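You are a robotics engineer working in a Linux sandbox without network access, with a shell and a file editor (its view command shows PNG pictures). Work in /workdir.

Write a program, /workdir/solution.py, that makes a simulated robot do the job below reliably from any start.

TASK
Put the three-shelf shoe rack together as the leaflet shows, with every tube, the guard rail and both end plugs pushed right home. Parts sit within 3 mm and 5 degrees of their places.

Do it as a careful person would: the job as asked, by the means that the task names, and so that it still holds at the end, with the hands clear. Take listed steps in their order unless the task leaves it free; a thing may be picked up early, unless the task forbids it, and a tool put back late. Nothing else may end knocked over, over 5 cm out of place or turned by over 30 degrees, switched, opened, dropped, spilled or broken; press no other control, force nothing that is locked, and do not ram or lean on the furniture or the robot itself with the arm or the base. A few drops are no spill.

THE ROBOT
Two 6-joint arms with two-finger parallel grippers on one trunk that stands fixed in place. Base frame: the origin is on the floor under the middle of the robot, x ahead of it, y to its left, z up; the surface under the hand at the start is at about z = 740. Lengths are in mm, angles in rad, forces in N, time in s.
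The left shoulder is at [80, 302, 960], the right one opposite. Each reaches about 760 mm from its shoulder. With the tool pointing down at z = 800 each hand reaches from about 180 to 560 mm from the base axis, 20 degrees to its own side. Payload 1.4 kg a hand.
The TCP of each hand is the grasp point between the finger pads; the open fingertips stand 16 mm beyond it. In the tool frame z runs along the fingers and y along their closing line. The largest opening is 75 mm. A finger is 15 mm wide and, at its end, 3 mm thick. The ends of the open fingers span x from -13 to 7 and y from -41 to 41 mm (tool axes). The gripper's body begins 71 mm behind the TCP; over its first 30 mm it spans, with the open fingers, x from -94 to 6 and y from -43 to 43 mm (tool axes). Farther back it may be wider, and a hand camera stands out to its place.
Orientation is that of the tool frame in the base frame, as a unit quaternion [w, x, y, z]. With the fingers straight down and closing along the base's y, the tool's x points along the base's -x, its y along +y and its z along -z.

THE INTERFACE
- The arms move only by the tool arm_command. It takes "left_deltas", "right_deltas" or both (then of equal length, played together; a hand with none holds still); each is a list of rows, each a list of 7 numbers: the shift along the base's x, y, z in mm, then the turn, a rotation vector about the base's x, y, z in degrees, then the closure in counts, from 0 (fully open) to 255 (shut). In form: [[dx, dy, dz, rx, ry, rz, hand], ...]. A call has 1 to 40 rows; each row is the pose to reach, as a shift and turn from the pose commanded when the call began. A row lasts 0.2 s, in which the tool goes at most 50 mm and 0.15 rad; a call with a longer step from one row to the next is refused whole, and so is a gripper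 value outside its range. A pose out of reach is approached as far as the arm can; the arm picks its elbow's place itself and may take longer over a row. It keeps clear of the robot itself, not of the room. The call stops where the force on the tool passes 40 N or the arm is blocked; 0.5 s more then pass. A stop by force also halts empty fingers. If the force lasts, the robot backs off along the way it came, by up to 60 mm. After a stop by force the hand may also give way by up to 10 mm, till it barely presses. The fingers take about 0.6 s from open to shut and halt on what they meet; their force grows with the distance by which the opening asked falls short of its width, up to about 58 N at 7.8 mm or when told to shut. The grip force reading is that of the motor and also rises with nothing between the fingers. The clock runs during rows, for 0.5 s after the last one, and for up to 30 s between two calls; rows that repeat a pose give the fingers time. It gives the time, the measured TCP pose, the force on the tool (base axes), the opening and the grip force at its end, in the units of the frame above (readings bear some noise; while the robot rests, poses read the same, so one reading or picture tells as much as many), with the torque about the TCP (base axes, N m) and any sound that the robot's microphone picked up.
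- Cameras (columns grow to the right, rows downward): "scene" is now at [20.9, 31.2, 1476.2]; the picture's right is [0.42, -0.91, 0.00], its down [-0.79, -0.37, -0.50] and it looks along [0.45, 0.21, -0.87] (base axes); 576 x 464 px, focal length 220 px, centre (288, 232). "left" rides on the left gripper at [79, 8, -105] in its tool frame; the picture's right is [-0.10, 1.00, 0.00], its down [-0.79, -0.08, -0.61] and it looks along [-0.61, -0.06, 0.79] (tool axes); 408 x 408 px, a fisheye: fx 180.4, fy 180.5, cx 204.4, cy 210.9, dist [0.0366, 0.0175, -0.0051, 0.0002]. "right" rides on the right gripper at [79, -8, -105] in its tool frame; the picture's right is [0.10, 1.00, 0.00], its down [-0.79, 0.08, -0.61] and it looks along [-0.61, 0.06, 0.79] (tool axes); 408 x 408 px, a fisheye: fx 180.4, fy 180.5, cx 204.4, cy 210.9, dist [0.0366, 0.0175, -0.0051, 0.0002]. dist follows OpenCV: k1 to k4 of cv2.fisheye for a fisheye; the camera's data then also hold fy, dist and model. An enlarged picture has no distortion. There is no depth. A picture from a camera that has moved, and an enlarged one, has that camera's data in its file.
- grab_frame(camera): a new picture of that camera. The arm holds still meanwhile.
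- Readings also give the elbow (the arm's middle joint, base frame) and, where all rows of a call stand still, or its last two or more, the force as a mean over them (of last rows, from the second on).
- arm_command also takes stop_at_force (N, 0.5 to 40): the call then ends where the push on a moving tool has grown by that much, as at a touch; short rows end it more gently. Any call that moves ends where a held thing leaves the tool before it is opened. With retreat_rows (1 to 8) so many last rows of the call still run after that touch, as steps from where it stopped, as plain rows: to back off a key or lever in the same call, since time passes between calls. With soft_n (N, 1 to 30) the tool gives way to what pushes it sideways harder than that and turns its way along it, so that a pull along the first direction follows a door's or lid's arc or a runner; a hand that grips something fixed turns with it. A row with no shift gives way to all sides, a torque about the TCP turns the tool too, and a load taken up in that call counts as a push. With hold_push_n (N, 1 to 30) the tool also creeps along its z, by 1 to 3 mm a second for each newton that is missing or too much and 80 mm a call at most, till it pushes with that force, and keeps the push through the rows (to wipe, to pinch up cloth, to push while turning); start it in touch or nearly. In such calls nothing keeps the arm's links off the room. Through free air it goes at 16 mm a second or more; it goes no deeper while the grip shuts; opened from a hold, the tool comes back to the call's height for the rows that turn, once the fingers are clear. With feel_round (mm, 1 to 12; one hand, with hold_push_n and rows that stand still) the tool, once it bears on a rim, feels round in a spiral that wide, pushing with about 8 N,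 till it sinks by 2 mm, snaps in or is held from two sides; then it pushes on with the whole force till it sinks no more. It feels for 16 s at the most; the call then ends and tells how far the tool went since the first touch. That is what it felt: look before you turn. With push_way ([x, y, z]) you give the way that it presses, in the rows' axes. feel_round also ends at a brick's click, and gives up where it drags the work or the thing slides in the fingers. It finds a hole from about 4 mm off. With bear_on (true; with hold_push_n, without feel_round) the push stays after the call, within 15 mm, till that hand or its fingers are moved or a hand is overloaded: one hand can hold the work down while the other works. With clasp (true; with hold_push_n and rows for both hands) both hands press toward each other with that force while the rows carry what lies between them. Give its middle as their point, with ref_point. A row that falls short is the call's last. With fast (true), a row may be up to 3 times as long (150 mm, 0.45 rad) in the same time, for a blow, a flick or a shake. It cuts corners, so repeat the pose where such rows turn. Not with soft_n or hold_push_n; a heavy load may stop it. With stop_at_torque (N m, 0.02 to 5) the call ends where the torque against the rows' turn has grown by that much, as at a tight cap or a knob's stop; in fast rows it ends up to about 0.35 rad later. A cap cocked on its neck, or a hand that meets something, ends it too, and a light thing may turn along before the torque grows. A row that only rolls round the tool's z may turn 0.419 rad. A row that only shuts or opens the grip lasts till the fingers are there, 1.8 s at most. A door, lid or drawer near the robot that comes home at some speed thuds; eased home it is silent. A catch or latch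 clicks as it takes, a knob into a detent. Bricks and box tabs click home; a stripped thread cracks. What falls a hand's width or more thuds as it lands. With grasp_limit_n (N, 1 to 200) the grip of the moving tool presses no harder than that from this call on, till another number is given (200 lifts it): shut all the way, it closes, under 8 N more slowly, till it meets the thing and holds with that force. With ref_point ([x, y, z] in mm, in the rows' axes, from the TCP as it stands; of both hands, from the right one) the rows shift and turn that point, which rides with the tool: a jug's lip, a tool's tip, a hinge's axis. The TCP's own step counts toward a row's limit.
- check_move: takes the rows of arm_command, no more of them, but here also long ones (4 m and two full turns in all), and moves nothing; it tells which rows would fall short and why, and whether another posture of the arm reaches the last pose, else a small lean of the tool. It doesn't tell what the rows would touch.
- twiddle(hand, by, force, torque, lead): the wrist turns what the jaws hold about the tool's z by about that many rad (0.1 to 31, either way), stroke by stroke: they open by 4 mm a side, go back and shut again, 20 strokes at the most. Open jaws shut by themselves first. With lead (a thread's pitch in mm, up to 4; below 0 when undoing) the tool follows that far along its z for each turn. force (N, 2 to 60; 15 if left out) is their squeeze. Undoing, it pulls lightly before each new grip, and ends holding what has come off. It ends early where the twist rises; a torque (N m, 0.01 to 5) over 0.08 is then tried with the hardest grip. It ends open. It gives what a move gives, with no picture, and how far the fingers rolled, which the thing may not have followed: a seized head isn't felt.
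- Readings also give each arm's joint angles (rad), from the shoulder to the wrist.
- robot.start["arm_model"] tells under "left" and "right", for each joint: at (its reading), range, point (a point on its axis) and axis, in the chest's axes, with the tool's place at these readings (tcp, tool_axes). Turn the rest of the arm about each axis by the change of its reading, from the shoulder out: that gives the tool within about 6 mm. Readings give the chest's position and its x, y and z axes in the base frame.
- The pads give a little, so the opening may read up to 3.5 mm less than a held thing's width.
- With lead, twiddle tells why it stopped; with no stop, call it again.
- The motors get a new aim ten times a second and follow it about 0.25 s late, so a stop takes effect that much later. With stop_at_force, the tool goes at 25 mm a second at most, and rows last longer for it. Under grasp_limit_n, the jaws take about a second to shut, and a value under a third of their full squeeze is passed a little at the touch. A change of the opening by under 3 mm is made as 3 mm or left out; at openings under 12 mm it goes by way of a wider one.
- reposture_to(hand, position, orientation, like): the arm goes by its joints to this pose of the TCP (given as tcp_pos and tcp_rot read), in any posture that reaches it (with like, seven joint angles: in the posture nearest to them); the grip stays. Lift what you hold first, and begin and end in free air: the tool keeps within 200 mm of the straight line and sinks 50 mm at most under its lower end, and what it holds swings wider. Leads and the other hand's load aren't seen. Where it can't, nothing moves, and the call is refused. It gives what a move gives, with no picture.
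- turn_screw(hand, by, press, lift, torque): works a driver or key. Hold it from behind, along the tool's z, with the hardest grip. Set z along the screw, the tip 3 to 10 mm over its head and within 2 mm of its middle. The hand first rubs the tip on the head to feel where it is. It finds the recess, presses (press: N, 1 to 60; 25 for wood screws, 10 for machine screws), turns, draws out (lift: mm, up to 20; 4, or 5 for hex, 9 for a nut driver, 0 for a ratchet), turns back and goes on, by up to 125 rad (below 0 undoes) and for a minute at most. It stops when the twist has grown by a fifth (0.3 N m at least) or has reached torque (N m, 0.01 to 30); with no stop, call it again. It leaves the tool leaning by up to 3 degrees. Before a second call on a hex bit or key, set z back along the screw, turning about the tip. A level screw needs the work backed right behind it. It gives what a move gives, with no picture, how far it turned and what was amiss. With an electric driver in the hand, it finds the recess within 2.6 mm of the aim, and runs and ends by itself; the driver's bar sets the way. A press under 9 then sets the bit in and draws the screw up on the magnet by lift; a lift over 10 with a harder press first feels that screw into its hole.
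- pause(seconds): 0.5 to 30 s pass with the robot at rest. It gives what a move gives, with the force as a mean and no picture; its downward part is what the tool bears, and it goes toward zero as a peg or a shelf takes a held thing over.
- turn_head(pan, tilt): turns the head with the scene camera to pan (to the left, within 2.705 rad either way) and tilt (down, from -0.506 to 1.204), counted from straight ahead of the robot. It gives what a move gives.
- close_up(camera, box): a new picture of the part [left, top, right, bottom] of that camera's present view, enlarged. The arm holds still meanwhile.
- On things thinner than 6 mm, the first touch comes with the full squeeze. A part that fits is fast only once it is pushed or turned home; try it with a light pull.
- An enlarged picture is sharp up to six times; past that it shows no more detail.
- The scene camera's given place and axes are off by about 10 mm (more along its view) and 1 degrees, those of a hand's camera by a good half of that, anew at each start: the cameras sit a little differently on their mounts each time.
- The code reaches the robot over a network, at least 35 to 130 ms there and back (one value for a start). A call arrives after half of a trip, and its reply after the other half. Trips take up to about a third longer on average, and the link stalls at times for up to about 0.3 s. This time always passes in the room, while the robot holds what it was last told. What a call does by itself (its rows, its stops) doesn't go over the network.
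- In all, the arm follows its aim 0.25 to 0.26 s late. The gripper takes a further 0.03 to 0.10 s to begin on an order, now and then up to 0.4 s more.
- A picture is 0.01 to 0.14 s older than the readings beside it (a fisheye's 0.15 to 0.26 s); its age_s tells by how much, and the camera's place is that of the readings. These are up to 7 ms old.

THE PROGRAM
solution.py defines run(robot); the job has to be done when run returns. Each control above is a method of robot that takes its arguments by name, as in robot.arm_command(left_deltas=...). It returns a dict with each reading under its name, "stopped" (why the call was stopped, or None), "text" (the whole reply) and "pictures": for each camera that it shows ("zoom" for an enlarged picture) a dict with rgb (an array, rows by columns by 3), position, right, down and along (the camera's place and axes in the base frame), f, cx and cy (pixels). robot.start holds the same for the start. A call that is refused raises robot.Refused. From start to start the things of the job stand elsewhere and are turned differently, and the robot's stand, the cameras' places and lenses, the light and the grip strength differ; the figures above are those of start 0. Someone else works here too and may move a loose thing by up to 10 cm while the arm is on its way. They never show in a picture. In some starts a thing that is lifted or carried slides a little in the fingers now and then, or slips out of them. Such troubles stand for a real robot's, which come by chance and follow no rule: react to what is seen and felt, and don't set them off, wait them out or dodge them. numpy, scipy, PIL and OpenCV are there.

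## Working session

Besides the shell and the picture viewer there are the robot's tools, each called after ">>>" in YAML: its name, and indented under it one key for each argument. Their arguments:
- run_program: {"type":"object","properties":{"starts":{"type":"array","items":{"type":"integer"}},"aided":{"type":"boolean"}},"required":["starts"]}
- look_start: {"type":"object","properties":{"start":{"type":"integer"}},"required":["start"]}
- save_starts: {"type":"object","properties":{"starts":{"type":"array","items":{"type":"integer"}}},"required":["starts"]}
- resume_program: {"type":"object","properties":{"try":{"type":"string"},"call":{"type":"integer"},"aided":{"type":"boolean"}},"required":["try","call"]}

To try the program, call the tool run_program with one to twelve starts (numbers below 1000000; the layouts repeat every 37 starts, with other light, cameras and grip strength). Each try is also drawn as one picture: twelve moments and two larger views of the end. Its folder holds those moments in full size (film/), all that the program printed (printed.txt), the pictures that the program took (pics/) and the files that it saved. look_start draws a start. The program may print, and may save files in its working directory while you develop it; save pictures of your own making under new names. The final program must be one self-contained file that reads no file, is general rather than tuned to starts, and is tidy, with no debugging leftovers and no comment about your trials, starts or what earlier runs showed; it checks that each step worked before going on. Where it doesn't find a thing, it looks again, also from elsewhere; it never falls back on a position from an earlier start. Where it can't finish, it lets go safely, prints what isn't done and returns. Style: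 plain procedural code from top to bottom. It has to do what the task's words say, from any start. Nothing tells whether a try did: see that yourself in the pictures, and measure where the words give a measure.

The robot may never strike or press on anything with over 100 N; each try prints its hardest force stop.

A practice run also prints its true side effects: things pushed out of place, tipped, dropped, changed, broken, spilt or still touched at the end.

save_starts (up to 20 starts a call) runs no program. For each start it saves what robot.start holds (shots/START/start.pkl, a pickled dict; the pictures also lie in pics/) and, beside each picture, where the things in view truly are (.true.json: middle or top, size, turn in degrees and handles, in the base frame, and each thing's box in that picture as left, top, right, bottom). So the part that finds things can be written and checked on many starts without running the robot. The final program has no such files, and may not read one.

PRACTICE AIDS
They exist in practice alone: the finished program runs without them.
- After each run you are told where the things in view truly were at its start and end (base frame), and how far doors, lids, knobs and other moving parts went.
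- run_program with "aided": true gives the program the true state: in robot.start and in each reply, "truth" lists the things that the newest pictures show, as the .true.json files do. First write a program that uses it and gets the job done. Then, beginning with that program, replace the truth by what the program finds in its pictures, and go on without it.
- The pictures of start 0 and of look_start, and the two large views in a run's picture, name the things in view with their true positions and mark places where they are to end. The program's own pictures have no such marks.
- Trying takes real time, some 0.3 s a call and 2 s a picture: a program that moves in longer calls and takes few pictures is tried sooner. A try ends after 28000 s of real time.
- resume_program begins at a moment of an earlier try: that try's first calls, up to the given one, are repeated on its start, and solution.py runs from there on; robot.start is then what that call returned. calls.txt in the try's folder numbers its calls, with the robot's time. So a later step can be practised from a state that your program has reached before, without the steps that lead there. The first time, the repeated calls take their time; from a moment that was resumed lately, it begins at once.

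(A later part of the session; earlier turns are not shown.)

>>> run_program:
  starts: [304,319,331,341,356,368,312,303,308,299]

```text
start 304: the program ran to its end; ended at 1224 s after 649 calls; force stops 0; side effects: none; picture: runs/063_start304/film.png
truly, at the start (base frame, mm): printed rack shelf middle [501.0, 358.0, 759.0], turned -88.0 degrees; printed rack shelf middle [400.0, 750.0, 759.0], turned 0.0 degrees; printed rack shelf middle [410.0, -70.0, 759.0], turned 0.0 degrees; upright rack tube middle [261.0, 303.0, 833.0], turned -91.0 degrees; upright rack tube middle [260.0, 251.0, 833.0], turned -91.0 degrees; upright rack tube middle [260.0, 199.0, 833.0], turned -91.0 degrees; upright rack tube middle [259.0, 147.0, 833.0], turned -91.0 degrees; upright rack tube middle [317.0, 302.0, 833.0], turned -91.0 degrees; upright rack tube middle [316.0, 250.0, 833.0], turned -91.0 degrees; upright rack tube middle [316.0, 198.0, 833.0], turned -91.0 degrees; upright rack tube middle [315.0, 146.0, 833.0], turned -91.0 degrees; stiff rack panel middle [213.0, 474.0, 812.0], turned -91.0 degrees; stiff rack panel middle [250.0, 474.0, 812.0], turned -91.0 degrees; stiff rack panel middle [287.0, 473.0, 812.0], turned -91.0 degrees; stiff rack panel middle [324.0, 473.0, 812.0], turned -91.0 degrees; rack end plug middle [210.0, 269.0, 766.0], turned -91.0 degrees
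truly, at the end (base frame, mm): printed rack shelf middle [527.0, 309.0, 759.0], turned -91.0 degrees; printed rack shelf middle [527.0, 309.0, 926.0], turned -91.0 degrees; printed rack shelf middle [527.0, 309.0, 1093.0], turned -91.0 degrees; upright rack tube middle [639.0, 96.0, 842.0], turned -93.0 degrees; upright rack tube middle [643.0, 519.0, 842.0], turned -40.0 degrees; upright rack tube middle [638.0, 96.0, 1009.0], turned -39.0 degrees; upright rack tube middle [410.0, 99.0, 1009.0], turned -84.0 degrees; upright rack tube middle [411.0, 99.0, 842.0], turned -106.0 degrees; upright rack tube middle [415.0, 522.0, 842.0], turned -60.0 degrees; upright rack tube middle [644.0, 519.0, 1009.0], turned -31.0 degrees; upright rack tube middle [416.0, 522.0, 1009.0], turned -41.0 degrees; stiff rack panel middle [529.0, 521.0, 839.0], turned 179.0 degrees; stiff rack panel middle [524.0, 97.0, 1006.0], turned 179.0 degrees; stiff rack panel middle [530.0, 521.0, 1006.0], turned 179.0 degrees; stiff rack panel middle [524.0, 98.0, 839.0], turned 179.0 degrees; rack end plug middle [417.0, 522.0, 1110.0], turned 0.0 degrees
The rack is put together.

start 319: the program ran to its end; ended at 1270 s after 657 calls; force stops 0; side effects: none; picture: runs/063_start319/film.png
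truly, at the start (base frame, mm): printed rack shelf middle [501.0, 351.0, 759.0], turned -90.0 degrees; printed rack shelf middle [404.0, 760.0, 759.0], turned 0.0 degrees; printed rack shelf middle [384.0, -66.0, 759.0], turned -1.0 degrees; upright rack tube middle [259.0, 294.0, 833.0], turned -90.0 degrees; upright rack tube middle [259.0, 243.0, 833.0], turned -90.0 degrees; upright rack tube middle [259.0, 191.0, 833.0], turned -90.0 degrees; upright rack tube middle [259.0, 139.0, 833.0], turned -90.0 degrees; upright rack tube middle [315.0, 294.0, 833.0], turned -90.0 degrees; upright rack tube middle [315.0, 242.0, 833.0], turned -90.0 degrees; upright rack tube middle [315.0, 191.0, 833.0], turned -90.0 degrees; upright rack tube middle [315.0, 138.0, 833.0], turned -90.0 degrees; stiff rack panel middle [209.0, 465.0, 812.0], turned -90.0 degrees; stiff rack panel middle [246.0, 466.0, 812.0], turned -90.0 degrees; stiff rack panel middle [283.0, 465.0, 812.0], turned -90.0 degrees; stiff rack panel middle [320.0, 465.0, 812.0], turned -90.0 degrees; rack end plug middle [209.0, 260.0, 766.0], turned -90.0 degrees
truly, at the end (base frame, mm): printed rack shelf middle [518.0, 298.0, 759.0], turned -90.0 degrees; printed rack shelf middle [518.0, 298.0, 926.0], turned -90.0 degrees; printed rack shelf middle [518.0, 297.0, 1093.0], turned -90.0 degrees; upright rack tube middle [631.0, 86.0, 842.0], turned -91.0 degrees; upright rack tube middle [633.0, 509.0, 842.0], turned -37.0 degrees; upright rack tube middle [631.0, 86.0, 1009.0], turned -65.0 degrees; upright rack tube middle [403.0, 86.0, 1009.0], turned -84.0 degrees; upright rack tube middle [403.0, 87.0, 842.0], turned -106.0 degrees; upright rack tube middle [405.0, 510.0, 842.0], turned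 -58.0 degrees; upright rack tube middle [633.0, 509.0, 1009.0], turned -30.0 degrees; upright rack tube middle [405.0, 509.0, 1009.0], turned -39.0 degrees; stiff rack panel middle [519.0, 510.0, 839.0], turned 180.0 degrees; stiff rack panel middle [517.0, 86.0, 1006.0], turned 180.0 degrees; stiff rack panel middle [519.0, 509.0, 1006.0], turned 180.0 degrees; stiff rack panel middle [517.0, 87.0, 839.0], turned 180.0 degrees; rack end plug middle [405.0, 509.0, 1110.0], turned 4.0 degrees
The rack is put together.

start 331: the program ran to its end; ended at 1238 s after 620 calls; force stops 0; side effects: none; picture: runs/063_start331/film.png
truly, at the start (base frame, mm): printed rack shelf middle [502.0, 361.0, 759.0], turned -88.0 degrees; printed rack shelf middle [395.0, 769.0, 759.0], turned 2.0 degrees; printed rack shelf middle [400.0, -70.0, 759.0], turned 0.0 degrees; upright rack tube middle [257.0, 299.0, 833.0], turned -91.0 degrees; upright rack tube middle [259.0, 243.0, 833.0], turned -90.0 degrees; upright rack tube middle [259.0, 191.0, 833.0], turned -90.0 degrees; upright rack tube middle [259.0, 139.0, 833.0], turned -90.0 degrees; upright rack tube middle [315.0, 294.0, 833.0], turned -90.0 degrees; upright rack tube middle [315.0, 242.0, 833.0], turned -90.0 degrees; upright rack tube middle [315.0, 191.0, 833.0], turned -90.0 degrees; upright rack tube middle [315.0, 138.0, 833.0], turned -90.0 degrees; stiff rack panel middle [209.0, 465.0, 812.0], turned -90.0 degrees; stiff rack panel middle [246.0, 466.0, 812.0], turned -90.0 degrees; stiff rack panel middle [283.0, 465.0, 812.0], turned -90.0 degrees; stiff rack panel middle [320.0, 465.0, 812.0], turned -90.0 degrees; rack end plug middle [209.0, 260.0, 766.0], turned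 -90.0 degrees
truly, at the end (base frame, mm): printed rack shelf middle [516.0, 299.0, 759.0], turned -90.0 degrees; printed rack shelf middle [517.0, 299.0, 926.0], turned -90.0 degrees; printed rack shelf middle [517.0, 299.0, 1093.0], turned -91.0 degrees; upright rack tube middle [401.0, 88.0, 842.0], turned -118.0 degrees; upright rack tube middle [632.0, 510.0, 842.0], turned -38.0 degrees; upright rack tube middle [629.0, 87.0, 1009.0], turned -39.0 degrees; upright rack tube middle [401.0, 89.0, 1009.0], turned -84.0 degrees; upright rack tube middle [629.0, 87.0, 842.0], turned -107.0 degrees; upright rack tube middle [404.0, 511.0, 842.0], turned -46.0 degrees; upright rack tube middle [633.0, 510.0, 1009.0], turned -31.0 degrees; upright rack tube middle [405.0, 512.0, 1009.0], turned -40.0 degrees; stiff rack panel middle [518.0, 511.0, 839.0], turned 180.0 degrees; stiff rack panel middle [514.0, 88.0, 1006.0], turned 179.0 degrees; stiff rack panel middle [519.0, 511.0, 1006.0], turned 180.0 degrees; stiff rack panel middle [515.0, 88.0, 839.0], turned 180.0 degrees; rack end plug middle [405.0, 512.0, 1110.0], turned 4.0 degrees
The rack is put together.

start 341: the program ran to its end; ended at 1191 s after 632 calls; force stops 0; side effects: none; picture: runs/063_start341/film.png
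truly, at the start (base frame, mm): printed rack shelf middle [501.0, 358.0, 759.0], turned -88.0 degrees; printed rack shelf middle [400.0, 750.0, 759.0], turned 0.0 degrees; printed rack shelf middle [410.0, -70.0, 759.0], turned 0.0 degrees; upright rack tube middle [261.0, 303.0, 833.0], turned -91.0 degrees; upright rack tube middle [260.0, 251.0, 833.0], turned -91.0 degrees; upright rack tube middle [259.0, 199.0, 833.0], turned -91.0 degrees; upright rack tube middle [259.0, 147.0, 833.0], turned -91.0 degrees; upright rack tube middle [317.0, 302.0, 833.0], turned -91.0 degrees; upright rack tube middle [316.0, 250.0, 833.0], turned -91.0 degrees; upright rack tube middle [315.0, 198.0, 833.0], turned -91.0 degrees; upright rack tube middle [315.0, 146.0, 833.0], turned -91.0 degrees; stiff rack panel middle [213.0, 474.0, 812.0], turned -91.0 degrees; stiff rack panel middle [250.0, 475.0, 812.0], turned -91.0 degrees; stiff rack panel middle [287.0, 473.0, 812.0], turned -91.0 degrees; stiff rack panel middle [324.0, 473.0, 812.0], turned -91.0 degrees; rack end plug middle [210.0, 269.0, 766.0], turned -91.0 degrees
truly, at the end (base frame, mm): printed rack shelf middle [521.0, 303.0, 759.0], turned -90.0 degrees; printed rack shelf middle [522.0, 303.0, 926.0], turned -90.0 degrees; printed rack shelf middle [522.0, 303.0, 1093.0], turned -90.0 degrees; upright rack tube middle [635.0, 92.0, 842.0], turned -93.0 degrees; upright rack tube middle [635.0, 515.0, 842.0], turned -38.0 degrees; upright rack tube middle [635.0, 92.0, 1009.0], turned -54.0 degrees; upright rack tube middle [407.0, 92.0, 1009.0], turned -84.0 degrees; upright rack tube middle [407.0, 92.0, 842.0], turned -105.0 degrees; upright rack tube middle [407.0, 515.0, 842.0], turned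 -59.0 degrees; upright rack tube middle [637.0, 515.0, 1009.0], turned -31.0 degrees; upright rack tube middle [409.0, 515.0, 1009.0], turned -40.0 degrees; stiff rack panel middle [522.0, 515.0, 839.0], turned 180.0 degrees; stiff rack panel middle [521.0, 91.0, 1006.0], turned 180.0 degrees; stiff rack panel middle [523.0, 515.0, 1006.0], turned 180.0 degrees; stiff rack panel middle [521.0, 91.0, 839.0], turned -180.0 degrees; rack end plug middle [409.0, 515.0, 1110.0], turned 0.0 degrees
The rack is put together.

start 356: the program ran to its end; ended at 1217 s after 633 calls; force stops 0; side effects: none; picture: runs/063_start356/film.png
truly, at the start (base frame, mm): printed rack shelf middle [501.0, 351.0, 759.0], turned -90.0 degrees; printed rack shelf middle [404.0, 760.0, 759.0], turned 0.0 degrees; printed rack shelf middle [384.0, -66.0, 759.0], turned -1.0 degrees; upright rack tube middle [259.0, 294.0, 833.0], turned -90.0 degrees; upright rack tube middle [259.0, 243.0, 833.0], turned -90.0 degrees; upright rack tube middle [259.0, 191.0, 833.0], turned -90.0 degrees; upright rack tube middle [259.0, 138.0, 833.0], turned -90.0 degrees; upright rack tube middle [315.0, 294.0, 833.0], turned -90.0 degrees; upright rack tube middle [315.0, 242.0, 833.0], turned -90.0 degrees; upright rack tube middle [315.0, 191.0, 833.0], turned -90.0 degrees; upright rack tube middle [315.0, 138.0, 833.0], turned -90.0 degrees; stiff rack panel middle [209.0, 465.0, 812.0], turned -90.0 degrees; stiff rack panel middle [246.0, 466.0, 812.0], turned -90.0 degrees; stiff rack panel middle [283.0, 465.0, 812.0], turned -90.0 degrees; stiff rack panel middle [320.0, 465.0, 812.0], turned -90.0 degrees; rack end plug middle [209.0, 260.0, 766.0], turned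 -90.0 degrees
truly, at the end (base frame, mm): printed rack shelf middle [512.0, 297.0, 759.0], turned -91.0 degrees; printed rack shelf middle [512.0, 297.0, 926.0], turned -91.0 degrees; printed rack shelf middle [512.0, 297.0, 1093.0], turned -91.0 degrees; upright rack tube middle [395.0, 87.0, 842.0], turned -90.0 degrees; upright rack tube middle [628.0, 507.0, 842.0], turned -50.0 degrees; upright rack tube middle [622.0, 83.0, 1009.0], turned -63.0 degrees; upright rack tube middle [395.0, 87.0, 1009.0], turned -84.0 degrees; upright rack tube middle [623.0, 84.0, 842.0], turned -109.0 degrees; upright rack tube middle [401.0, 510.0, 842.0], turned -57.0 degrees; upright rack tube middle [629.0, 506.0, 1009.0], turned -28.0 degrees; upright rack tube middle [401.0, 510.0, 1009.0], turned -38.0 degrees; stiff rack panel middle [515.0, 509.0, 839.0], turned 179.0 degrees; stiff rack panel middle [508.0, 85.0, 1006.0], turned 179.0 degrees; stiff rack panel middle [515.0, 509.0, 1006.0], turned 179.0 degrees; stiff rack panel middle [508.0, 85.0, 839.0], turned 179.0 degrees; rack end plug middle [401.0, 510.0, 1110.0], turned 8.0 degrees
The rack is put together.

start 368: the program ran to its end; ended at 1228 s after 629 calls; force stops 0; side effects: none; picture: runs/063_start368/film.png
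truly, at the start (base frame, mm): printed rack shelf middle [502.0, 361.0, 759.0], turned -88.0 degrees; printed rack shelf middle [395.0, 769.0, 759.0], turned 2.0 degrees; printed rack shelf middle [400.0, -70.0, 759.0], turned 0.0 degrees; upright rack tube middle [259.0, 294.0, 833.0], turned -90.0 degrees; upright rack tube middle [259.0, 243.0, 833.0], turned -90.0 degrees; upright rack tube middle [259.0, 191.0, 833.0], turned -90.0 degrees; upright rack tube middle [259.0, 139.0, 833.0], turned -90.0 degrees; upright rack tube middle [315.0, 294.0, 833.0], turned -90.0 degrees; upright rack tube middle [315.0, 242.0, 833.0], turned -90.0 degrees; upright rack tube middle [315.0, 191.0, 833.0], turned -90.0 degrees; upright rack tube middle [315.0, 138.0, 833.0], turned -90.0 degrees; stiff rack panel middle [209.0, 465.0, 812.0], turned -90.0 degrees; stiff rack panel middle [246.0, 466.0, 812.0], turned -90.0 degrees; stiff rack panel middle [283.0, 465.0, 812.0], turned -90.0 degrees; stiff rack panel middle [320.0, 465.0, 812.0], turned -90.0 degrees; rack end plug middle [209.0, 260.0, 766.0], turned -90.0 degrees
truly, at the end (base frame, mm): printed rack shelf middle [520.0, 299.0, 759.0], turned -89.0 degrees; printed rack shelf middle [521.0, 300.0, 926.0], turned -89.0 degrees; printed rack shelf middle [521.0, 299.0, 1093.0], turned -89.0 degrees; upright rack tube middle [636.0, 89.0, 842.0], turned -78.0 degrees; upright rack tube middle [632.0, 512.0, 842.0], turned -37.0 degrees; upright rack tube middle [637.0, 89.0, 1009.0], turned -52.0 degrees; upright rack tube middle [409.0, 87.0, 1009.0], turned -84.0 degrees; upright rack tube middle [408.0, 87.0, 842.0], turned -107.0 degrees; upright rack tube middle [404.0, 510.0, 842.0], turned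 -57.0 degrees; upright rack tube middle [633.0, 512.0, 1009.0], turned -29.0 degrees; upright rack tube middle [405.0, 510.0, 1009.0], turned -37.0 degrees; stiff rack panel middle [519.0, 511.0, 839.0], turned -179.0 degrees; stiff rack panel middle [523.0, 88.0, 1006.0], turned -180.0 degrees; stiff rack panel middle [519.0, 511.0, 1006.0], turned -179.0 degrees; stiff rack panel middle [522.0, 88.0, 839.0], turned -179.0 degrees; rack end plug middle [405.0, 510.0, 1110.0], turned 3.0 degrees
The rack is put together.

start 312: the simulator could not run this start; take another

start 303: the program ran to its end; ended at 1133 s after 587 calls; force stops 0; side effects: none; picture: runs/063_start303/film.png
truly, at the start (base frame, mm): printed rack shelf middle [645.0, 340.0, 759.0], turned -90.0 degrees; printed rack shelf middle [550.0, 750.0, 759.0], turned 0.0 degrees; printed rack shelf middle [550.0, -70.0, 759.0], turned 0.0 degrees; upright rack tube middle [409.0, 294.0, 833.0], turned -90.0 degrees; upright rack tube middle [409.0, 243.0, 833.0], turned -90.0 degrees; upright rack tube middle [409.0, 191.0, 833.0], turned -90.0 degrees; upright rack tube middle [409.0, 138.0, 833.0], turned -90.0 degrees; upright rack tube middle [465.0, 294.0, 833.0], turned -90.0 degrees; upright rack tube middle [465.0, 242.0, 833.0], turned -90.0 degrees; upright rack tube middle [465.0, 191.0, 833.0], turned -90.0 degrees; upright rack tube middle [465.0, 138.0, 833.0], turned -90.0 degrees; stiff rack panel middle [359.0, 465.0, 812.0], turned -90.0 degrees; stiff rack panel middle [396.0, 465.0, 812.0], turned -90.0 degrees; stiff rack panel middle [433.0, 465.0, 812.0], turned -90.0 degrees; stiff rack panel middle [470.0, 465.0, 812.0], turned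 -90.0 degrees; rack end plug middle [359.0, 260.0, 766.0], turned -90.0 degrees
truly, at the end (base frame, mm): printed rack shelf middle [616.0, 307.0, 759.0], turned -89.0 degrees; printed rack shelf middle [616.0, 307.0, 926.0], turned -90.0 degrees; printed rack shelf middle [616.0, 307.0, 1093.0], turned -90.0 degrees; upright rack tube middle [501.0, 518.0, 1009.0], turned -75.0 degrees; stiff rack panel middle [615.0, 518.0, 839.0], turned -180.0 degrees; stiff rack panel middle [615.0, 518.0, 1006.0], turned -180.0 degrees; stiff rack panel middle [617.0, 95.0, 1006.0], turned -180.0 degrees; stiff rack panel middle [618.0, 95.0, 839.0], turned -180.0 degrees; rack end plug middle [502.0, 518.0, 1110.0], turned -67.0 degrees; rack end plug middle [503.0, 95.0, 1110.0], turned -94.0 degrees; bent guard rail middle [730.0, 307.0, 1134.0], turned -90.0 degrees; small red t-shirt middle [521.0, -315.0, 776.0], its own corners (two of the hem, then the upper outer ends) [[525.0, -394.0, 745.0], [517.0, -322.0, 745.0], [619.0, -266.0, 745.0], [444.0, -370.0, 745.0]], the middle of its top edge [544.0, -231.0, 749.0], 20% lying open
The rack is put together.

start 308: the program ran to its end; ended at 1208 s after 633 calls; force stops 0; side effects: none; picture: runs/063_start308/film.png
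truly, at the start (base frame, mm): printed rack shelf middle [664.0, 364.0, 759.0], turned -88.0 degrees; printed rack shelf middle [555.0, 771.0, 759.0], turned 2.0 degrees; printed rack shelf middle [536.0, -66.0, 759.0], turned -1.0 degrees; upright rack tube middle [411.0, 291.0, 833.0], turned -91.0 degrees; upright rack tube middle [410.0, 240.0, 833.0], turned -91.0 degrees; upright rack tube middle [409.0, 188.0, 833.0], turned -91.0 degrees; upright rack tube middle [408.0, 135.0, 833.0], turned -91.0 degrees; upright rack tube middle [467.0, 290.0, 833.0], turned -91.0 degrees; upright rack tube middle [466.0, 238.0, 833.0], turned -91.0 degrees; upright rack tube middle [465.0, 186.0, 833.0], turned -91.0 degrees; upright rack tube middle [464.0, 134.0, 833.0], turned -91.0 degrees; stiff rack panel middle [365.0, 463.0, 812.0], turned -91.0 degrees; stiff rack panel middle [402.0, 462.0, 812.0], turned -91.0 degrees; stiff rack panel middle [439.0, 461.0, 812.0], turned -91.0 degrees; stiff rack panel middle [476.0, 461.0, 812.0], turned -91.0 degrees; rack end plug middle [361.0, 258.0, 766.0], turned -91.0 degrees
truly, at the end (base frame, mm): printed rack shelf middle [623.0, 287.0, 759.0], turned -93.0 degrees; printed rack shelf middle [624.0, 287.0, 926.0], turned -93.0 degrees; printed rack shelf middle [625.0, 287.0, 1093.0], turned -93.0 degrees; stiff rack panel middle [635.0, 498.0, 839.0], turned 177.0 degrees; stiff rack panel middle [637.0, 498.0, 1006.0], turned 177.0 degrees; stiff rack panel middle [613.0, 76.0, 1006.0], turned 177.0 degrees; stiff rack panel middle [613.0, 76.0, 839.0], turned 177.0 degrees; rack end plug middle [499.0, 82.0, 1110.0], turned -108.0 degrees; rack end plug middle [523.0, 505.0, 1110.0], turned -55.0 degrees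; bent guard rail middle [739.0, 281.0, 1134.0], turned -93.0 degrees; small red t-shirt middle [521.0, -315.0, 776.0], its own corners (two of the hem, then the upper outer ends) [[525.0, -394.0, 745.0], [517.0, -322.0, 745.0], [619.0, -266.0, 745.0], [444.0, -370.0, 745.0]], the middle of its top edge [544.0, -231.0, 749.0], 20% lying open
The rack is put together.

start 299: the program ran to its end; ended at 1109 s after 577 calls; force stops 0; side effects: none; picture: runs/063_start299/film.png
truly, at the start (base frame, mm): printed rack shelf middle [606.0, 353.0, 759.0], turned -88.0 degrees; printed rack shelf middle [496.0, 759.0, 759.0], turned 2.0 degrees; printed rack shelf middle [500.0, -70.0, 759.0], turned 0.0 degrees; upright rack tube middle [359.0, 294.0, 833.0], turned -90.0 degrees; upright rack tube middle [359.0, 243.0, 833.0], turned -90.0 degrees; upright rack tube middle [359.0, 191.0, 833.0], turned -90.0 degrees; upright rack tube middle [359.0, 138.0, 833.0], turned -90.0 degrees; upright rack tube middle [415.0, 294.0, 833.0], turned -90.0 degrees; upright rack tube middle [415.0, 242.0, 833.0], turned -90.0 degrees; upright rack tube middle [415.0, 191.0, 833.0], turned -90.0 degrees; upright rack tube middle [415.0, 138.0, 833.0], turned -90.0 degrees; stiff rack panel middle [309.0, 465.0, 812.0], turned -90.0 degrees; stiff rack panel middle [346.0, 465.0, 812.0], turned -90.0 degrees; stiff rack panel middle [383.0, 465.0, 812.0], turned -90.0 degrees; stiff rack panel middle [420.0, 465.0, 812.0], turned -90.0 degrees; rack end plug middle [309.0, 260.0, 766.0], turned -90.0 degrees
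truly, at the end (base frame, mm): printed rack shelf middle [574.0, 308.0, 759.0], turned -90.0 degrees; printed rack shelf middle [574.0, 308.0, 926.0], turned -90.0 degrees; printed rack shelf middle [574.0, 307.0, 1093.0], turned -90.0 degrees; stiff rack panel middle [573.0, 519.0, 839.0], turned -180.0 degrees; stiff rack panel middle [574.0, 519.0, 1006.0], turned -180.0 degrees; stiff rack panel middle [574.0, 96.0, 1006.0], turned 180.0 degrees; stiff rack panel middle [574.0, 95.0, 839.0], turned -180.0 degrees; rack end plug middle [460.0, 519.0, 1110.0], turned -22.0 degrees; rack end plug middle [460.0, 96.0, 1110.0], turned -76.0 degrees; bent guard rail middle [688.0, 307.0, 1134.0], turned -90.0 degrees; small red t-shirt middle [471.0, -315.0, 776.0], its own corners (two of the hem, then the upper outer ends) [[475.0, -394.0, 745.0], [467.0, -322.0, 745.0], [569.0, -266.0, 745.0], [394.0, -370.0, 745.0]], the middle of its top edge [494.0, -231.0, 749.0], 20% lying open; washing basket middle [480.0, -318.0, 785.0], turned 0.0 degrees
The rack is put together.
```

```bash
cd /workdir; grep "MISHAP\|failed\|  !\|Traceback\|STOP" runs/063_start*/trace.txt | cut -c1-220; grep -h "slide board\|haul\|slid \|rail stands\|eased" runs/063_start{304,319,331,341,356,368}/trace.txt | cut -c1-170
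```

```text
runs/063_start304/trace.txt:[365 635s] MISHAP hand had to leave
runs/063_start308/trace.txt:[449 832s] MISHAP panel goes up again
runs/063_start308/trace.txt:[456 842s] MISHAP panel goes up again
runs/063_start319/trace.txt:[365 640s] MISHAP hand had to leave
runs/063_start331/trace.txt:[363 659s] MISHAP hand had to leave
runs/063_start341/trace.txt:[369 633s] MISHAP hand had to leave
runs/063_start356/trace.txt:[366 639s] MISHAP hand had to leave
runs/063_start368/trace.txt:[362 639s] MISHAP hand had to leave
[509 956s] slide board [264.91 297.55 772.  ] [ 0.11  0.41 -0.91] 0.76
[516 975s]   haul 2.4 1.3 left [261.51 298.71 772.7 ] lag [-23.72   2.57  -5.25] F [-3.37 -0.17 -2.06] T [-0.04, -0.16, 0.18] gap 18.10 pitch 64.73
[517 976s]   haul 3.0 1.6 left [261.81 298.66 772.7 ] lag [-28.39   2.76  -6.13] F [-3.51 -0.11  1.06] T [-0.06, -0.09, 0.24] gap 18.10 pitch 64.72
[518 977s]   haul 3.5 2.1 left [262.33 298.9  772.7 ] lag [-32.83   3.98  -7.27] F [-6.06 -0.26  0.55] T [-0.05, -0.3, 0.23] gap 18.10 pitch 64.61
[519 978s]   haul 4.0 2.2 left [262.45 298.86 772.74] lag [-37.63   4.26  -8.41] F [-4.63  0.15  0.88] T [-0.02, -0.11, 0.26] gap 18.10 pitch 64.61
[520 980s]   haul 3.8 9.3 left [269.52 297.96 774.26] lag [-35.43   3.96  -8.32] F [-2.1  -1.02 -2.  ] T [0.15, 0.49, 0.31] gap 18.10 pitch 64.40
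[521 981s]   haul 4.2 10.6 left [270.77 298.92 773.1 ] lag [-39.4    4.31  -9.12] F [-6.36 -1.12 -0.75] T [0.1, 0.02, 0.31] gap 18.10 pitch 64.49
[522 982s]   haul 4.4 14.0 left [274.18 299.52 773.02] lag [-40.92   5.41 -10.31] F [-4.   -1.92 -1.45] T [0.24, 0.27, 0.37] gap 18.10 pitch 64.56
[523 983s]   haul 4.6 17.3 left [277.49 299.06 773.23] lag [-42.55   5.35 -10.63] F [-5.09 -0.34 -2.16] T [0.14, 0.4, 0.4] gap 18.10 pitch 64.50
[524 984s]   haul 4.6 22.4 left [282.61 298.27 773.33] lag [-42.41   4.15 -11.21] F [-3.78 -0.81 -3.07] T [0.22, 0.42, 0.39] gap 18.10 pitch 64.47
[525 985s]   haul 4.9 24.7 left [284.92 298.14 773.  ] lag [-45.13   4.63 -11.67] F [-5.73  0.17 -2.15] T [0.1, 0.4, 0.31] gap 18.10 pitch 64.50
[526 987s]   haul 4.8 29.9 left [290.15 297.94 773.54] lag [-44.83   4.4  -12.06] F [-4.3  -0.09 -2.38] T [0.06, 0.48, 0.34] gap 18.10 pitch 64.39
[527 988s]   haul 5.0 33.3 left [293.54 298.26 773.02] lag [-46.53   4.26 -12.76] F [-5.75 -0.5  -1.09] T [0.13, 0.44, 0.36] gap 18.10 pitch 64.44
[528 990s]   eased left [292.1  297.92 772.59] lag [-1.44 -0.98 -0.47] F [ 0.09 -0.35  0.89] T [0.17, 0.45, 0.22] gap 18.10 pitch 64.65
[528 990s]   slid 31.87 18.10
[533 1002s] rail stands scene sides 2.0 s4|scene sides 1.9 s4|scene sides 1.9 s3|scene sides 1.9 s11 turn [ 4.04 -0.02 -1.33] moved [ 4.41  1.33 -0.77] sd [0.4 0.3 0.9]
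[537 1009s] rail stands scene sides 1.7 s4|scene sides 1.9 s0|scene sides 2.2 s3|scene sides 1.9 s2 turn [-0.03  0.01  0.03] moved [ 0.1  -0.02 -0.57] sd [0.3 0.3 0.9]
[517 996s] slide board [266.44 297.36 772.  ] [ 0.13 -0.22 -0.97] 0.72
[527 1021s]   haul 2.2 2.8 left [266.17 297.07 771.69] lag [-23.43   0.17  -6.26] F [-3.63 -0.31 -0.02] T [0.03, -0.01, 0.0] gap 19.00 pitch 74.80
[528 1022s]   haul 2.6 4.1 left [267.44 297.53 771.54] lag [-27.1    0.69  -7.05] F [-5.72 -1.25  0.25] T [0.1, -0.16, 0.07] gap 19.00 pitch 74.66
[529 1023s]   haul 3.1 5.1 left [268.49 297.73 771.59] lag [-31.06   0.2   -8.06] F [-5.44 -0.18  0.83] T [0.11, -0.16, 0.12] gap 19.00 pitch 74.70
[530 1024s]   haul 3.3 7.9 left [271.22 297.56 771.73] lag [-33.23   0.79  -9.07] F [-5.96 -0.2   0.73] T [0.05, 0.06, 0.12] gap 19.00 pitch 74.56
[531 1026s]   haul 3.4 12.5 left [275.86 297.43 771.82] lag [-33.52   1.    -9.71] F [-4.72 -0.33 -0.65] T [-0.08, 0.26, 0.09] gap 19.00 pitch 74.44
[532 1027s]   haul 3.6 15.7 left [279.07 297.35 771.76] lag [-35.33   0.53  -9.98] F [-4.5   0.23  0.13] T [-0.05, 0.21, 0.09] gap 19.00 pitch 74.45
[533 1028s]   haul 3.7 19.6 left [282.99 297.21 771.66] lag [-36.36   0.76 -10.73] F [-5.94 -0.61  0.66] T [0.02, 0.16, 0.13] gap 19.00 pitch 74.50
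[534 1029s]   haul 3.7 24.4 left [287.78 297.11 771.7 ] lag [-36.56   0.22 -11.13] F [-5.28 -0.21 -0.05] T [-0.09, 0.3, 0.15] gap 19.00 pitch 74.47
[535 1031s]   haul 3.5 31.4 left [294.74 296.72 772.16] lag [-34.57  -0.17 -10.84] F [-3.98 -0.61 -1.46] T [-0.07, 0.28, 0.16] gap 19.00 pitch 74.21
[536 1033s]   eased left [293.43 297.45 771.3 ] lag [-1.31  0.77 -0.89] F [ 0.6  -1.53  0.15] T [0.17, 0.05, 0.04] gap 19.00 pitch 74.30
[536 1033s]   slid 30.06 19.00
[542 1046s] rail stands scene sides 1.9 s6|scene sides 1.9 s3|scene sides 1.9 s2|scene sides 1.7 s9 turn [3.66 0.09 2.68] moved [ 1.24 -2.38 -0.58] sd [0.3 0.3 0.9]
[546 1054s] rail stands scene sides 1.7 s4|scene sides 1.9 s1|scene sides 2.1 s4|scene sides 1.6 s9 turn [0.22 0.02 0.02] moved [ 0.38  0.32 -0.63] sd [0.3 0.3 0.9]
[492 972s] slide board [267.04 317.29 772.  ] [ 0.11 -0.41 -0.91] 0.80
[500 993s]   haul 2.4 1.6 left [266.99 316.99 772.07] lag [-23.79  -2.14  -5.75] F [-2.58 -0.17 -3.56] T [-0.13, 0.2, -0.19] gap 18.50 pitch 64.66
[501 994s]   haul 2.6 4.8 left [270.15 317.04 772.22] lag [-25.58  -2.72  -6.46] F [-3.76  0.24 -1.44] T [-0.11, 0.39, -0.14] gap 18.10 pitch 64.71
[502 996s]   haul 3.1 5.0 left [270.37 317.35 772.15] lag [-30.41  -2.29  -7.07] F [-5.2   0.1   2.47] T [-0.1, 0.04, -0.22] gap 18.10 pitch 64.83
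[503 997s]   haul 3.5 6.9 left [272.22 317.44 772.01] lag [-33.49  -2.75  -8.49] F [-4.22  1.63  0.44] T [-0.07, -0.11, -0.18] gap 18.10 pitch 64.85
[504 998s]   haul 3.8 8.6 left [273.94 317.69 772.17] lag [-36.76  -2.53  -9.27] F [-5.25  1.07 -0.16] T [-0.06, 0.06, -0.22] gap 18.10 pitch 64.82
[505 1000s]   haul 4.0 12.2 left [277.57 318.33 772.44] lag [-38.08  -2.86 -10.01] F [-4.41  0.25 -1.78] T [-0.19, 0.4, -0.21] gap 18.10 pitch 64.81
[506 1001s]   haul 4.1 16.1 left [281.5  318.27 772.88] lag [-39.12  -2.67 -10.09] F [-3.12  1.68 -2.7 ] T [-0.12, 0.45, -0.31] gap 18.10 pitch 65.02
[507 1002s]   haul 4.3 19.3 left [284.66 318.82 772.51] lag [-41.    -2.11 -10.92] F [-4.25  0.73 -2.53] T [-0.1, 0.4, -0.25] gap 18.10 pitch 65.03
[508 1003s]   haul 3.9 27.8 left [293.2  320.28 774.62] lag [-37.4   -0.83  -9.5 ] F [-3.47  0.37 -2.94] T [-0.1, 0.35, -0.2] gap 17.80 pitch 64.88
[509 1004s]   haul 4.3 29.7 left [295.06 319.72 772.48] lag [-40.73  -0.75 -10.81] F [-4.78  1.48 -1.46] T [-0.18, 0.4, -0.23] gap 17.80 pitch 65.21
[510 1006s]   haul 3.9 38.0 left [303.36 320.81 773.87] lag [-37.31   0.02 -10.5 ] F [-4.8   0.71 -1.47] T [-0.18, 0.41, -0.27] gap 17.80 pitch 64.99
[511 1008s]   eased left [302.15 321.62 773.45] lag [-1.22  1.16 -0.4 ] F [ 2.15  1.69 -0.31] T [-0.22, 0.52, -0.24] gap 17.80 pitch 65.38
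[511 1008s]   slid 36.80 17.80
[517 1022s] rail stands scene sides 1.4 s19|scene sides 1.6 s8|scene sides 1.7 s13|scene sides 1.3 s11 turn [3.44 0.06 6.34] moved [-1.78 -4.03 -0.17] sd [0.3 0.4 1. ]
[521 1031s] rail stands scene sides 1.3 s5|scene sides 1.6 s1|scene sides 1.8 s4|scene sides 1.4 s3 turn [0.03 0.02 0.05] moved [-0.19  0.22 -0.83] sd [0.2 0.4 0.9]
[503 935s] slide board [268.09 296.74 772.  ] [ 0.11  0.41 -0.91] 0.77
[510 953s]   haul 2.2 3.4 left [267.4  297.22 772.79] lag [-21.5    1.92  -5.28] F [-3.7   0.73 -1.62] T [0.15, 0.16, 0.26] gap 18.30 pitch 64.82
[511 954s]   haul 2.2 8.4 left [272.35 296.97 773.  ] lag [-21.58   1.8   -5.53] F [-1.98 -0.71 -1.52] T [0.11, 0.28, 0.29] gap 18.20 pitch 64.80
[512 956s]   haul 2.4 11.1 left [275.06 296.75 772.83] lag [-23.91   1.51  -5.83] F [-3.62 -0.17 -1.98] T [0.12, 0.16, 0.27] gap 18.20 pitch 64.88
[513 957s]   haul 2.7 13.7 left [277.65 296.66 772.82] lag [-26.3    1.66  -6.43] F [-5.32  0.09 -0.28] T [0.07, -0.03, 0.29] gap 18.20 pitch 64.90
[514 958s]   haul 2.9 17.4 left [281.3  297.16 772.87] lag [-27.66   2.37  -7.07] F [-4.11 -0.21 -1.19] T [0.16, 0.19, 0.34] gap 18.20 pitch 65.01
[515 959s]   haul 3.0 21.5 left [285.47 297.05 772.76] lag [-28.5    2.37  -7.61] F [-4.06 -0.23 -1.51] T [0.15, 0.17, 0.3] gap 18.20 pitch 65.00
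[516 960s]   haul 3.2 24.6 left [288.51 297.22 772.89] lag [-30.48   2.57  -7.82] F [-5.44 -0.73  0.38] T [0.11, 0.09, 0.26] gap 18.20 pitch 64.99
[517 961s]   haul 3.3 28.2 left [292.16 297.   772.85] lag [-31.81   2.52  -8.46] F [-5.6   0.05 -0.42] T [0.02, -0.16, 0.24] gap 18.20 pitch 64.86
[518 963s]   haul 3.4 32.3 left [296.25 296.8  772.73] lag [-32.72   2.4   -9.06] F [-3.21 -1.92 -0.07] T [0.23, 0.11, 0.33] gap 18.20 pitch 64.87
[519 965s]   eased left [295.2  296.37 772.53] lag [-1.04 -0.45 -0.2 ] F [ 1.45 -1.    0.95] T [0.04, 0.14, 0.16] gap 18.20 pitch 65.08
[519 965s]   slid 31.25 18.20
[524 976s] rail stands scene sides 1.9 s4|scene sides 1.7 s7|scene sides 1.7 s3|scene sides 1.8 s4 turn [ 4.11  0.01 -0.39] moved [ 4.41 -0.07 -0.79] sd [0.3 0.3 0.9]
[528 984s] rail stands scene sides 1.6 s4|scene sides 1.8 s1|scene sides 2.0 s3|scene sides 1.7 s2 turn [0.07 0.01 0.02] moved [ 0.08  0.02 -0.53] sd [0.3 0.3 0.9]
[497 948s] slide board [255.99 236.97 772.  ] [ 0.11 -0.41 -0.91] 0.56
[504 969s]   haul 2.1 3.7 left [256.46 237.41 772.1 ] lag [-22.62   3.75  -7.32] F [-0.47 -0.35 -3.82] T [-0.1, 0.24, -0.1] gap 18.20 pitch 64.73
[505 970s]   haul 2.5 5.8 left [258.49 237.32 771.9 ] lag [-25.71   3.34  -7.98] F [-3.03  1.18 -0.21] T [-0.05, 0.33, -0.21] gap 18.20 pitch 64.81
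[506 972s]   haul 2.9 6.8 left [259.54 236.75 771.87] lag [-29.62   3.06  -8.97] F [-3.37  2.27  0.46] T [-0.16, 0.05, -0.21] gap 18.20 pitch 64.85
[507 973s]   haul 3.2 9.6 left [262.33 236.45 772.16] lag [-31.39   3.95  -9.92] F [-2.84  0.51 -3.26] T [-0.17, 0.3, -0.08] gap 18.20 pitch 64.74
[508 974s]   haul 3.6 10.4 left [263.13 236.58 772.05] lag [-35.84   3.23 -10.84] F [-3.55  1.38 -0.48] T [-0.13, 0.19, -0.22] gap 18.20 pitch 64.92
[509 975s]   haul 3.9 13.3 left [265.99 237.26 772.06] lag [-37.91   3.94 -12.26] F [-4.82  0.49 -0.59] T [-0.09, 0.3, -0.1] gap 18.20 pitch 64.83
[510 976s]   haul 3.9 18.4 left [271.09 237.6  773.14] lag [-37.68   4.69 -12.04] F [-3.81  0.04 -2.32] T [-0.19, 0.37, -0.12] gap 18.20 pitch 64.69
[511 978s]   haul 4.1 21.0 left [273.7  237.68 772.51] lag [-40.15   4.47 -12.73] F [-5.05  1.03 -1.33] T [-0.18, 0.39, -0.15] gap 18.20 pitch 64.81
[512 979s]   haul 4.4 23.5 left [276.25 237.64 772.25] lag [-42.54   4.46 -13.93] F [-2.94  1.43 -1.35] T [-0.18, 0.55, -0.27] gap 17.90 pitch 64.97
[513 980s]   haul 4.3 29.6 left [282.33 237.69 772.57] lag [-41.4    4.36 -14.54] F [-3.63  1.   -0.7 ] T [-0.14, 0.53, -0.28] gap 17.90 pitch 64.82
[514 981s]   haul 4.3 34.1 left [286.87 237.41 772.64] lag [-41.99   3.7  -14.29] F [-6.16  1.52 -0.02] T [-0.2, 0.44, -0.21] gap 17.70 pitch 65.00
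[515 984s]   eased left [285.21 236.91 771.77] lag [-1.59 -0.25 -0.83] F [1.58 1.1  0.18] T [-0.2, 0.51, -0.31] gap 17.70 pitch 64.94
[515 984s]   slid 32.49 17.70
[521 998s] rail stands scene sides 1.8 s9|scene sides 1.8 s3|scene sides 1.9 s1|scene sides 1.6 s6 turn [3.8  0.17 4.94] moved [-4.05 -4.78 -0.54] sd [0.3 0.3 0.9]
[525 1005s] rail stands scene sides 1.7 s4|scene sides 1.9 s0|scene sides 1.9 s5|scene sides 1.6 s5 turn [0.1  0.02 0.03] moved [ 0.21  0.1  -0.65] sd [0.3 0.3 0.9]
[504 969s] slide board [255.68 301.27 772.  ] [ 0.11  0.41 -0.91] 0.76
[509 985s]   haul 2.4 1.9 left [252.83 302.8  769.96] lag [-23.43   2.38  -5.96] F [-5.18 -0.15  0.18] T [-0.13, -0.33, 0.17] gap 18.30 pitch 64.33
[510 986s]   haul 2.9 2.1 left [253.06 302.86 769.91] lag [-28.18   3.44  -6.83] F [-6.2  -0.1   1.46] T [-0.15, -0.46, 0.15] gap 18.30 pitch 64.34
[511 988s]   haul 3.4 2.5 left [253.38 303.1  769.72] lag [-32.83   3.65  -8.31] F [-7.44 -2.02  3.77] T [0.02, -0.49, 0.29] gap 18.30 pitch 64.33
[512 989s]   haul 3.7 4.8 left [255.68 302.84 769.93] lag [-35.45   3.99  -9.4 ] F [-5.94 -0.18  1.2 ] T [-0.02, -0.05, 0.2] gap 18.30 pitch 64.25
[513 990s]   haul 4.1 6.4 left [257.34 302.85 770.04] lag [-38.79   4.3  -10.16] F [-7.14 -1.22  2.61] T [-0.05, -0.34, 0.26] gap 18.30 pitch 64.26
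[514 991s]   haul 3.8 14.1 left [265.   302.44 770.64] lag [-36.05   4.29 -10.63] F [-3.93 -0.7  -0.9 ] T [0.18, 0.38, 0.37] gap 18.30 pitch 64.20
[515 992s]   haul 4.0 17.0 left [267.91 302.99 770.12] lag [-38.3    4.32 -10.59] F [-6.22 -0.42 -0.4 ] T [0.02, 0.16, 0.31] gap 18.30 pitch 64.25
[516 994s]   haul 4.1 21.9 left [272.81 302.74 770.34] lag [-38.37   4.26 -11.13] F [-4.1  -1.09 -1.05] T [0.06, 0.16, 0.3] gap 18.30 pitch 64.24
[517 995s]   haul 4.2 25.9 left [276.79 302.69 770.18] lag [-39.43   4.1  -11.48] F [-5.54 -0.39 -1.13] T [0.1, 0.3, 0.34] gap 18.30 pitch 64.24
[518 996s]   haul 4.2 31.0 left [281.88 302.32 770.39] lag [-39.34   3.75 -11.73] F [-5.01 -0.62 -2.13] T [0.07, 0.33, 0.32] gap 18.30 pitch 64.20
[519 999s]   eased left [280.82 302.45 769.79] lag [-1.07 -0.57 -0.66] F [ 0.18 -0.11  2.23] T [0.0, 0.13, 0.15] gap 18.30 pitch 64.27
[519 999s]   slid 29.89 18.30
[524 1010s] rail stands scene sides 2.0 s5|scene sides 1.8 s5|scene sides 1.9 s4|scene sides 2.1 s3 turn [ 4.9   0.01 -0.15] moved [ 2.85 -1.37 -0.63] sd [0.4 0.3 0.9]
[528 1019s] rail stands scene sides 1.7 s4|scene sides 2.2 s0|scene sides 1.9 s12|scene sides 1.9 s2 turn [-0.5   0.03  0.1 ] moved [ 0.1   0.27 -0.69] sd [0.3 0.3 0.9]
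```

```bash
cd /workdir && awk -F'[][ ]' '$2>=350 && $2<=378' runs/063_start304/trace.txt | cut -c1-200; echo; awk -F'[][ ]' '$2>=425 && $2<=480' runs/063_start308/trace.txt | cut -c1-260
```

```text
[351 608s] plan tube 1 0 (32, 50, 0) 0.96
[354 615s] there left sides 2.1 s1|left end 4.4 s0 turn [-0.81  0.34 -0.  ] moved [ 0.2   0.52 -0.4 ] sd [1.1 0.8 0.6]
[362 628s] see_shelf 4 [528.24 304.17 945.     0.     0.   -90.57]
[364 635s] search 0.91 [529. 303.] -90.00
[365 635s] see_shelf 108 [528.26 303.98 945.    -0.    -0.   -90.88]
[365 635s] MISHAP hand had to leave
[368 649s] see_shelf 96 [528.24 304.   945.    -0.    -0.   -90.88]
[370 649s] tube sight 0.86 [-0.08 -1.04  0.  ]|left sides 1.7 s1|left end 3.0 s1|scene sides 1.6 s0|scene end 2.7 s1 turn [0.68 1.16 0.05] moved [-4.3  -1.19 -0.6 ] sd [0.8 0.2 0.8]
[373 656s] insert [ 0.56  0.24 -1.27] [  0.28  -0.09 -15.26]
[375 660s]   deeper [  0.58  -0.27 -19.07]

[425 786s]   rims [1. 1.]
[425 786s] wall scene end 3.3 s0|scene sides 2.1 s3 turn [ 0.   -0.02  0.05] moved [ 0.05 -0.02  0.64] sd [0.7 0.5 1.1] moved [0.05 0.17 0.71] sd [0.7 0.7 1.1]
[426 786s] post scene mouth 1.00 s0|scene sides 1.6 s0 turn [-0.02 -0.02 -0.  ] moved [ 0.52 -0.16  0.  ] sd [0.4 0.4 0. ]
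[427 786s] post scene mouth 1.00 s0|scene sides 1.9 s0 turn [0.02 0.01 0.  ] moved [ 0.61 -0.26  0.  ] sd [0.5 0.4 0. ]
[427 786s] plan panel 0 389.61 26.00 -11.00 [-116.53    0.47  -33.79] 0.24
[428 786s] standing scene mouth 0.83 s0|scene mouth 0.74 s1|scene sides 1.9 s11 turn [-0.81 -0.05  0.02] moved [-0.24 -0.34  0.14] sd [0.4 0.4 0.5]
[431 797s] there left sides 2.2 s2|left end 4.0 s0 turn [ 1.14 -0.58 -0.  ] moved [-0.28  0.66 -0.24] sd [1.3 0.4 0.4]
[439 812s] see_shelf 28 [607.2  286.31 945.     0.    -0.   -90.18]
[440 821s]   missed by left [ 1.02 -2.45  3.26] [ 0.07 -0.38 -0.06]
[441 821s] see_shelf 83 [607.26 286.34 945.    -0.     0.   -90.21]
[443 821s] panel sight 1.00 [0.04 0.82 0.  ]|left sides 1.9 s1|left end 2.2 s9|scene sides 1.4 s9|scene end 1.5 s0|scene edge 0.75 -6.2 s0 turn [0.13 1.03 1.56] moved [-1.08  0.68 10.23] sd [0.7 0.5 0.4] moved [-1.16  6.92  6.16] sd [0.7 1.  2.1]
[448 829s] panel above [ 0.01 -0.56 -0.09] [ 0.07  0.56  4.1  -0.64  1.31 20.  ]
[449 832s] near sleeve [ 1.08 -0.11 -5.88  0.02 -0.8  14.4 ]
[449 832s] MISHAP panel goes up again
[452 836s] see_shelf 86 [608.29 286.22 945.    -0.     0.   -90.33]
[454 836s] panel sight 0.42 [-4.16 -2.1   0.  ]|left sides 2.0 s1|left end 2.6 s0|scene sides 1.4 s1|scene end 1.4 s1|scene edge 0.75 -1.8 s0 turn [0.05 0.06 0.32] moved [-0.31  0.74  1.4 ] sd [1.2 1.1 0.9] moved [-0.31  2.01  1.14] sd [1.2 1.2 2.2]
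[455 839s] panel above [-0.05  0.49 -1.53] [ 0.13 -0.49  5.53 -0.61 -1.35 21.66]
[456 842s] near sleeve [ 0.27 -0.65 -5.75 -0.75 -0.58 14.02]
[456 842s] MISHAP panel goes up again
[459 846s] see_shelf 82 [608.44 285.81 945.    -0.     0.   -90.29]
[461 846s] panel sight 0.36 [0.7  6.56 0.  ]|left sides 2.0 s2|left end 2.5 s1|scene sides 1.4 s1|scene end 1.5 s0|scene edge 0.76 -0.8 s0 turn [-0.2   0.27  0.24] moved [-0.65 -0.51 -1.42] sd [1.2 1.1 0.9] moved [-0.65  0.45 -2.5 ] sd [1.2 1.2 2.2]
[464 852s] panel above [ 0.29  0.05 -0.02] [-0.21 -0.06  4.03 -0.99 -1.35 20.69]
[465 854s] near sleeve [-0.19  0.38 -6.34 -1.15  0.76 12.76]
[466 854s] twist scene edge 0.78 0.0 s0 turn [0. 0. 0.] moved [0. 0. 0.] sd [0.2 1.  0.4]
[467 856s]   missed by left [-0.7  -0.65  5.01] [ 0.04 -0.28  0.04]
[469 861s] panel down 0 0 [ -0.52   1.75 -27.77  -0.72   1.34 -31.82]
[470 861s] twist scene edge 0.76 -0.8 s0 turn [0.   0.   0.22] moved [ 0.    0.88 -0.  ] sd [0.2 0.9 0.4]
[471 864s] panel seated [ 8.4   0.8  23.69  7.46 -7.81 42.05]
[473 868s]   missed by left [  0.73   1.47 -12.34] [-0.36  1.53  0.31]
[475 874s] see_shelf 84 [614.6  286.59 945.    -0.    -0.   -91.31]
[476 874s]   rims [1.   0.62]
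[476 874s] wall scene end 3.6 s0|scene sides 1.5 s8 turn [ 0.1  -0.07 -0.62] moved [ 0.24 -0.06  1.1 ] sd [0.7 0.7 0.8] moved [ 0.17 -2.51  1.38] sd [0.7 1.8 1.2]
[476 874s] CHECK upper_panels at call 476 real 976
[477 874s] see_shelf 125 [535.89 -67.37 778.     0.     0.     0.47]
[477 874s] meeting [-211.4   70.    -7. ] [-211.4  -60.    -7. ] [260.   0. 940.] -93.00 0.90
[480 887s] see_shelf 42 [535.84 -67.36 778.     0.     0.     0.48]
```

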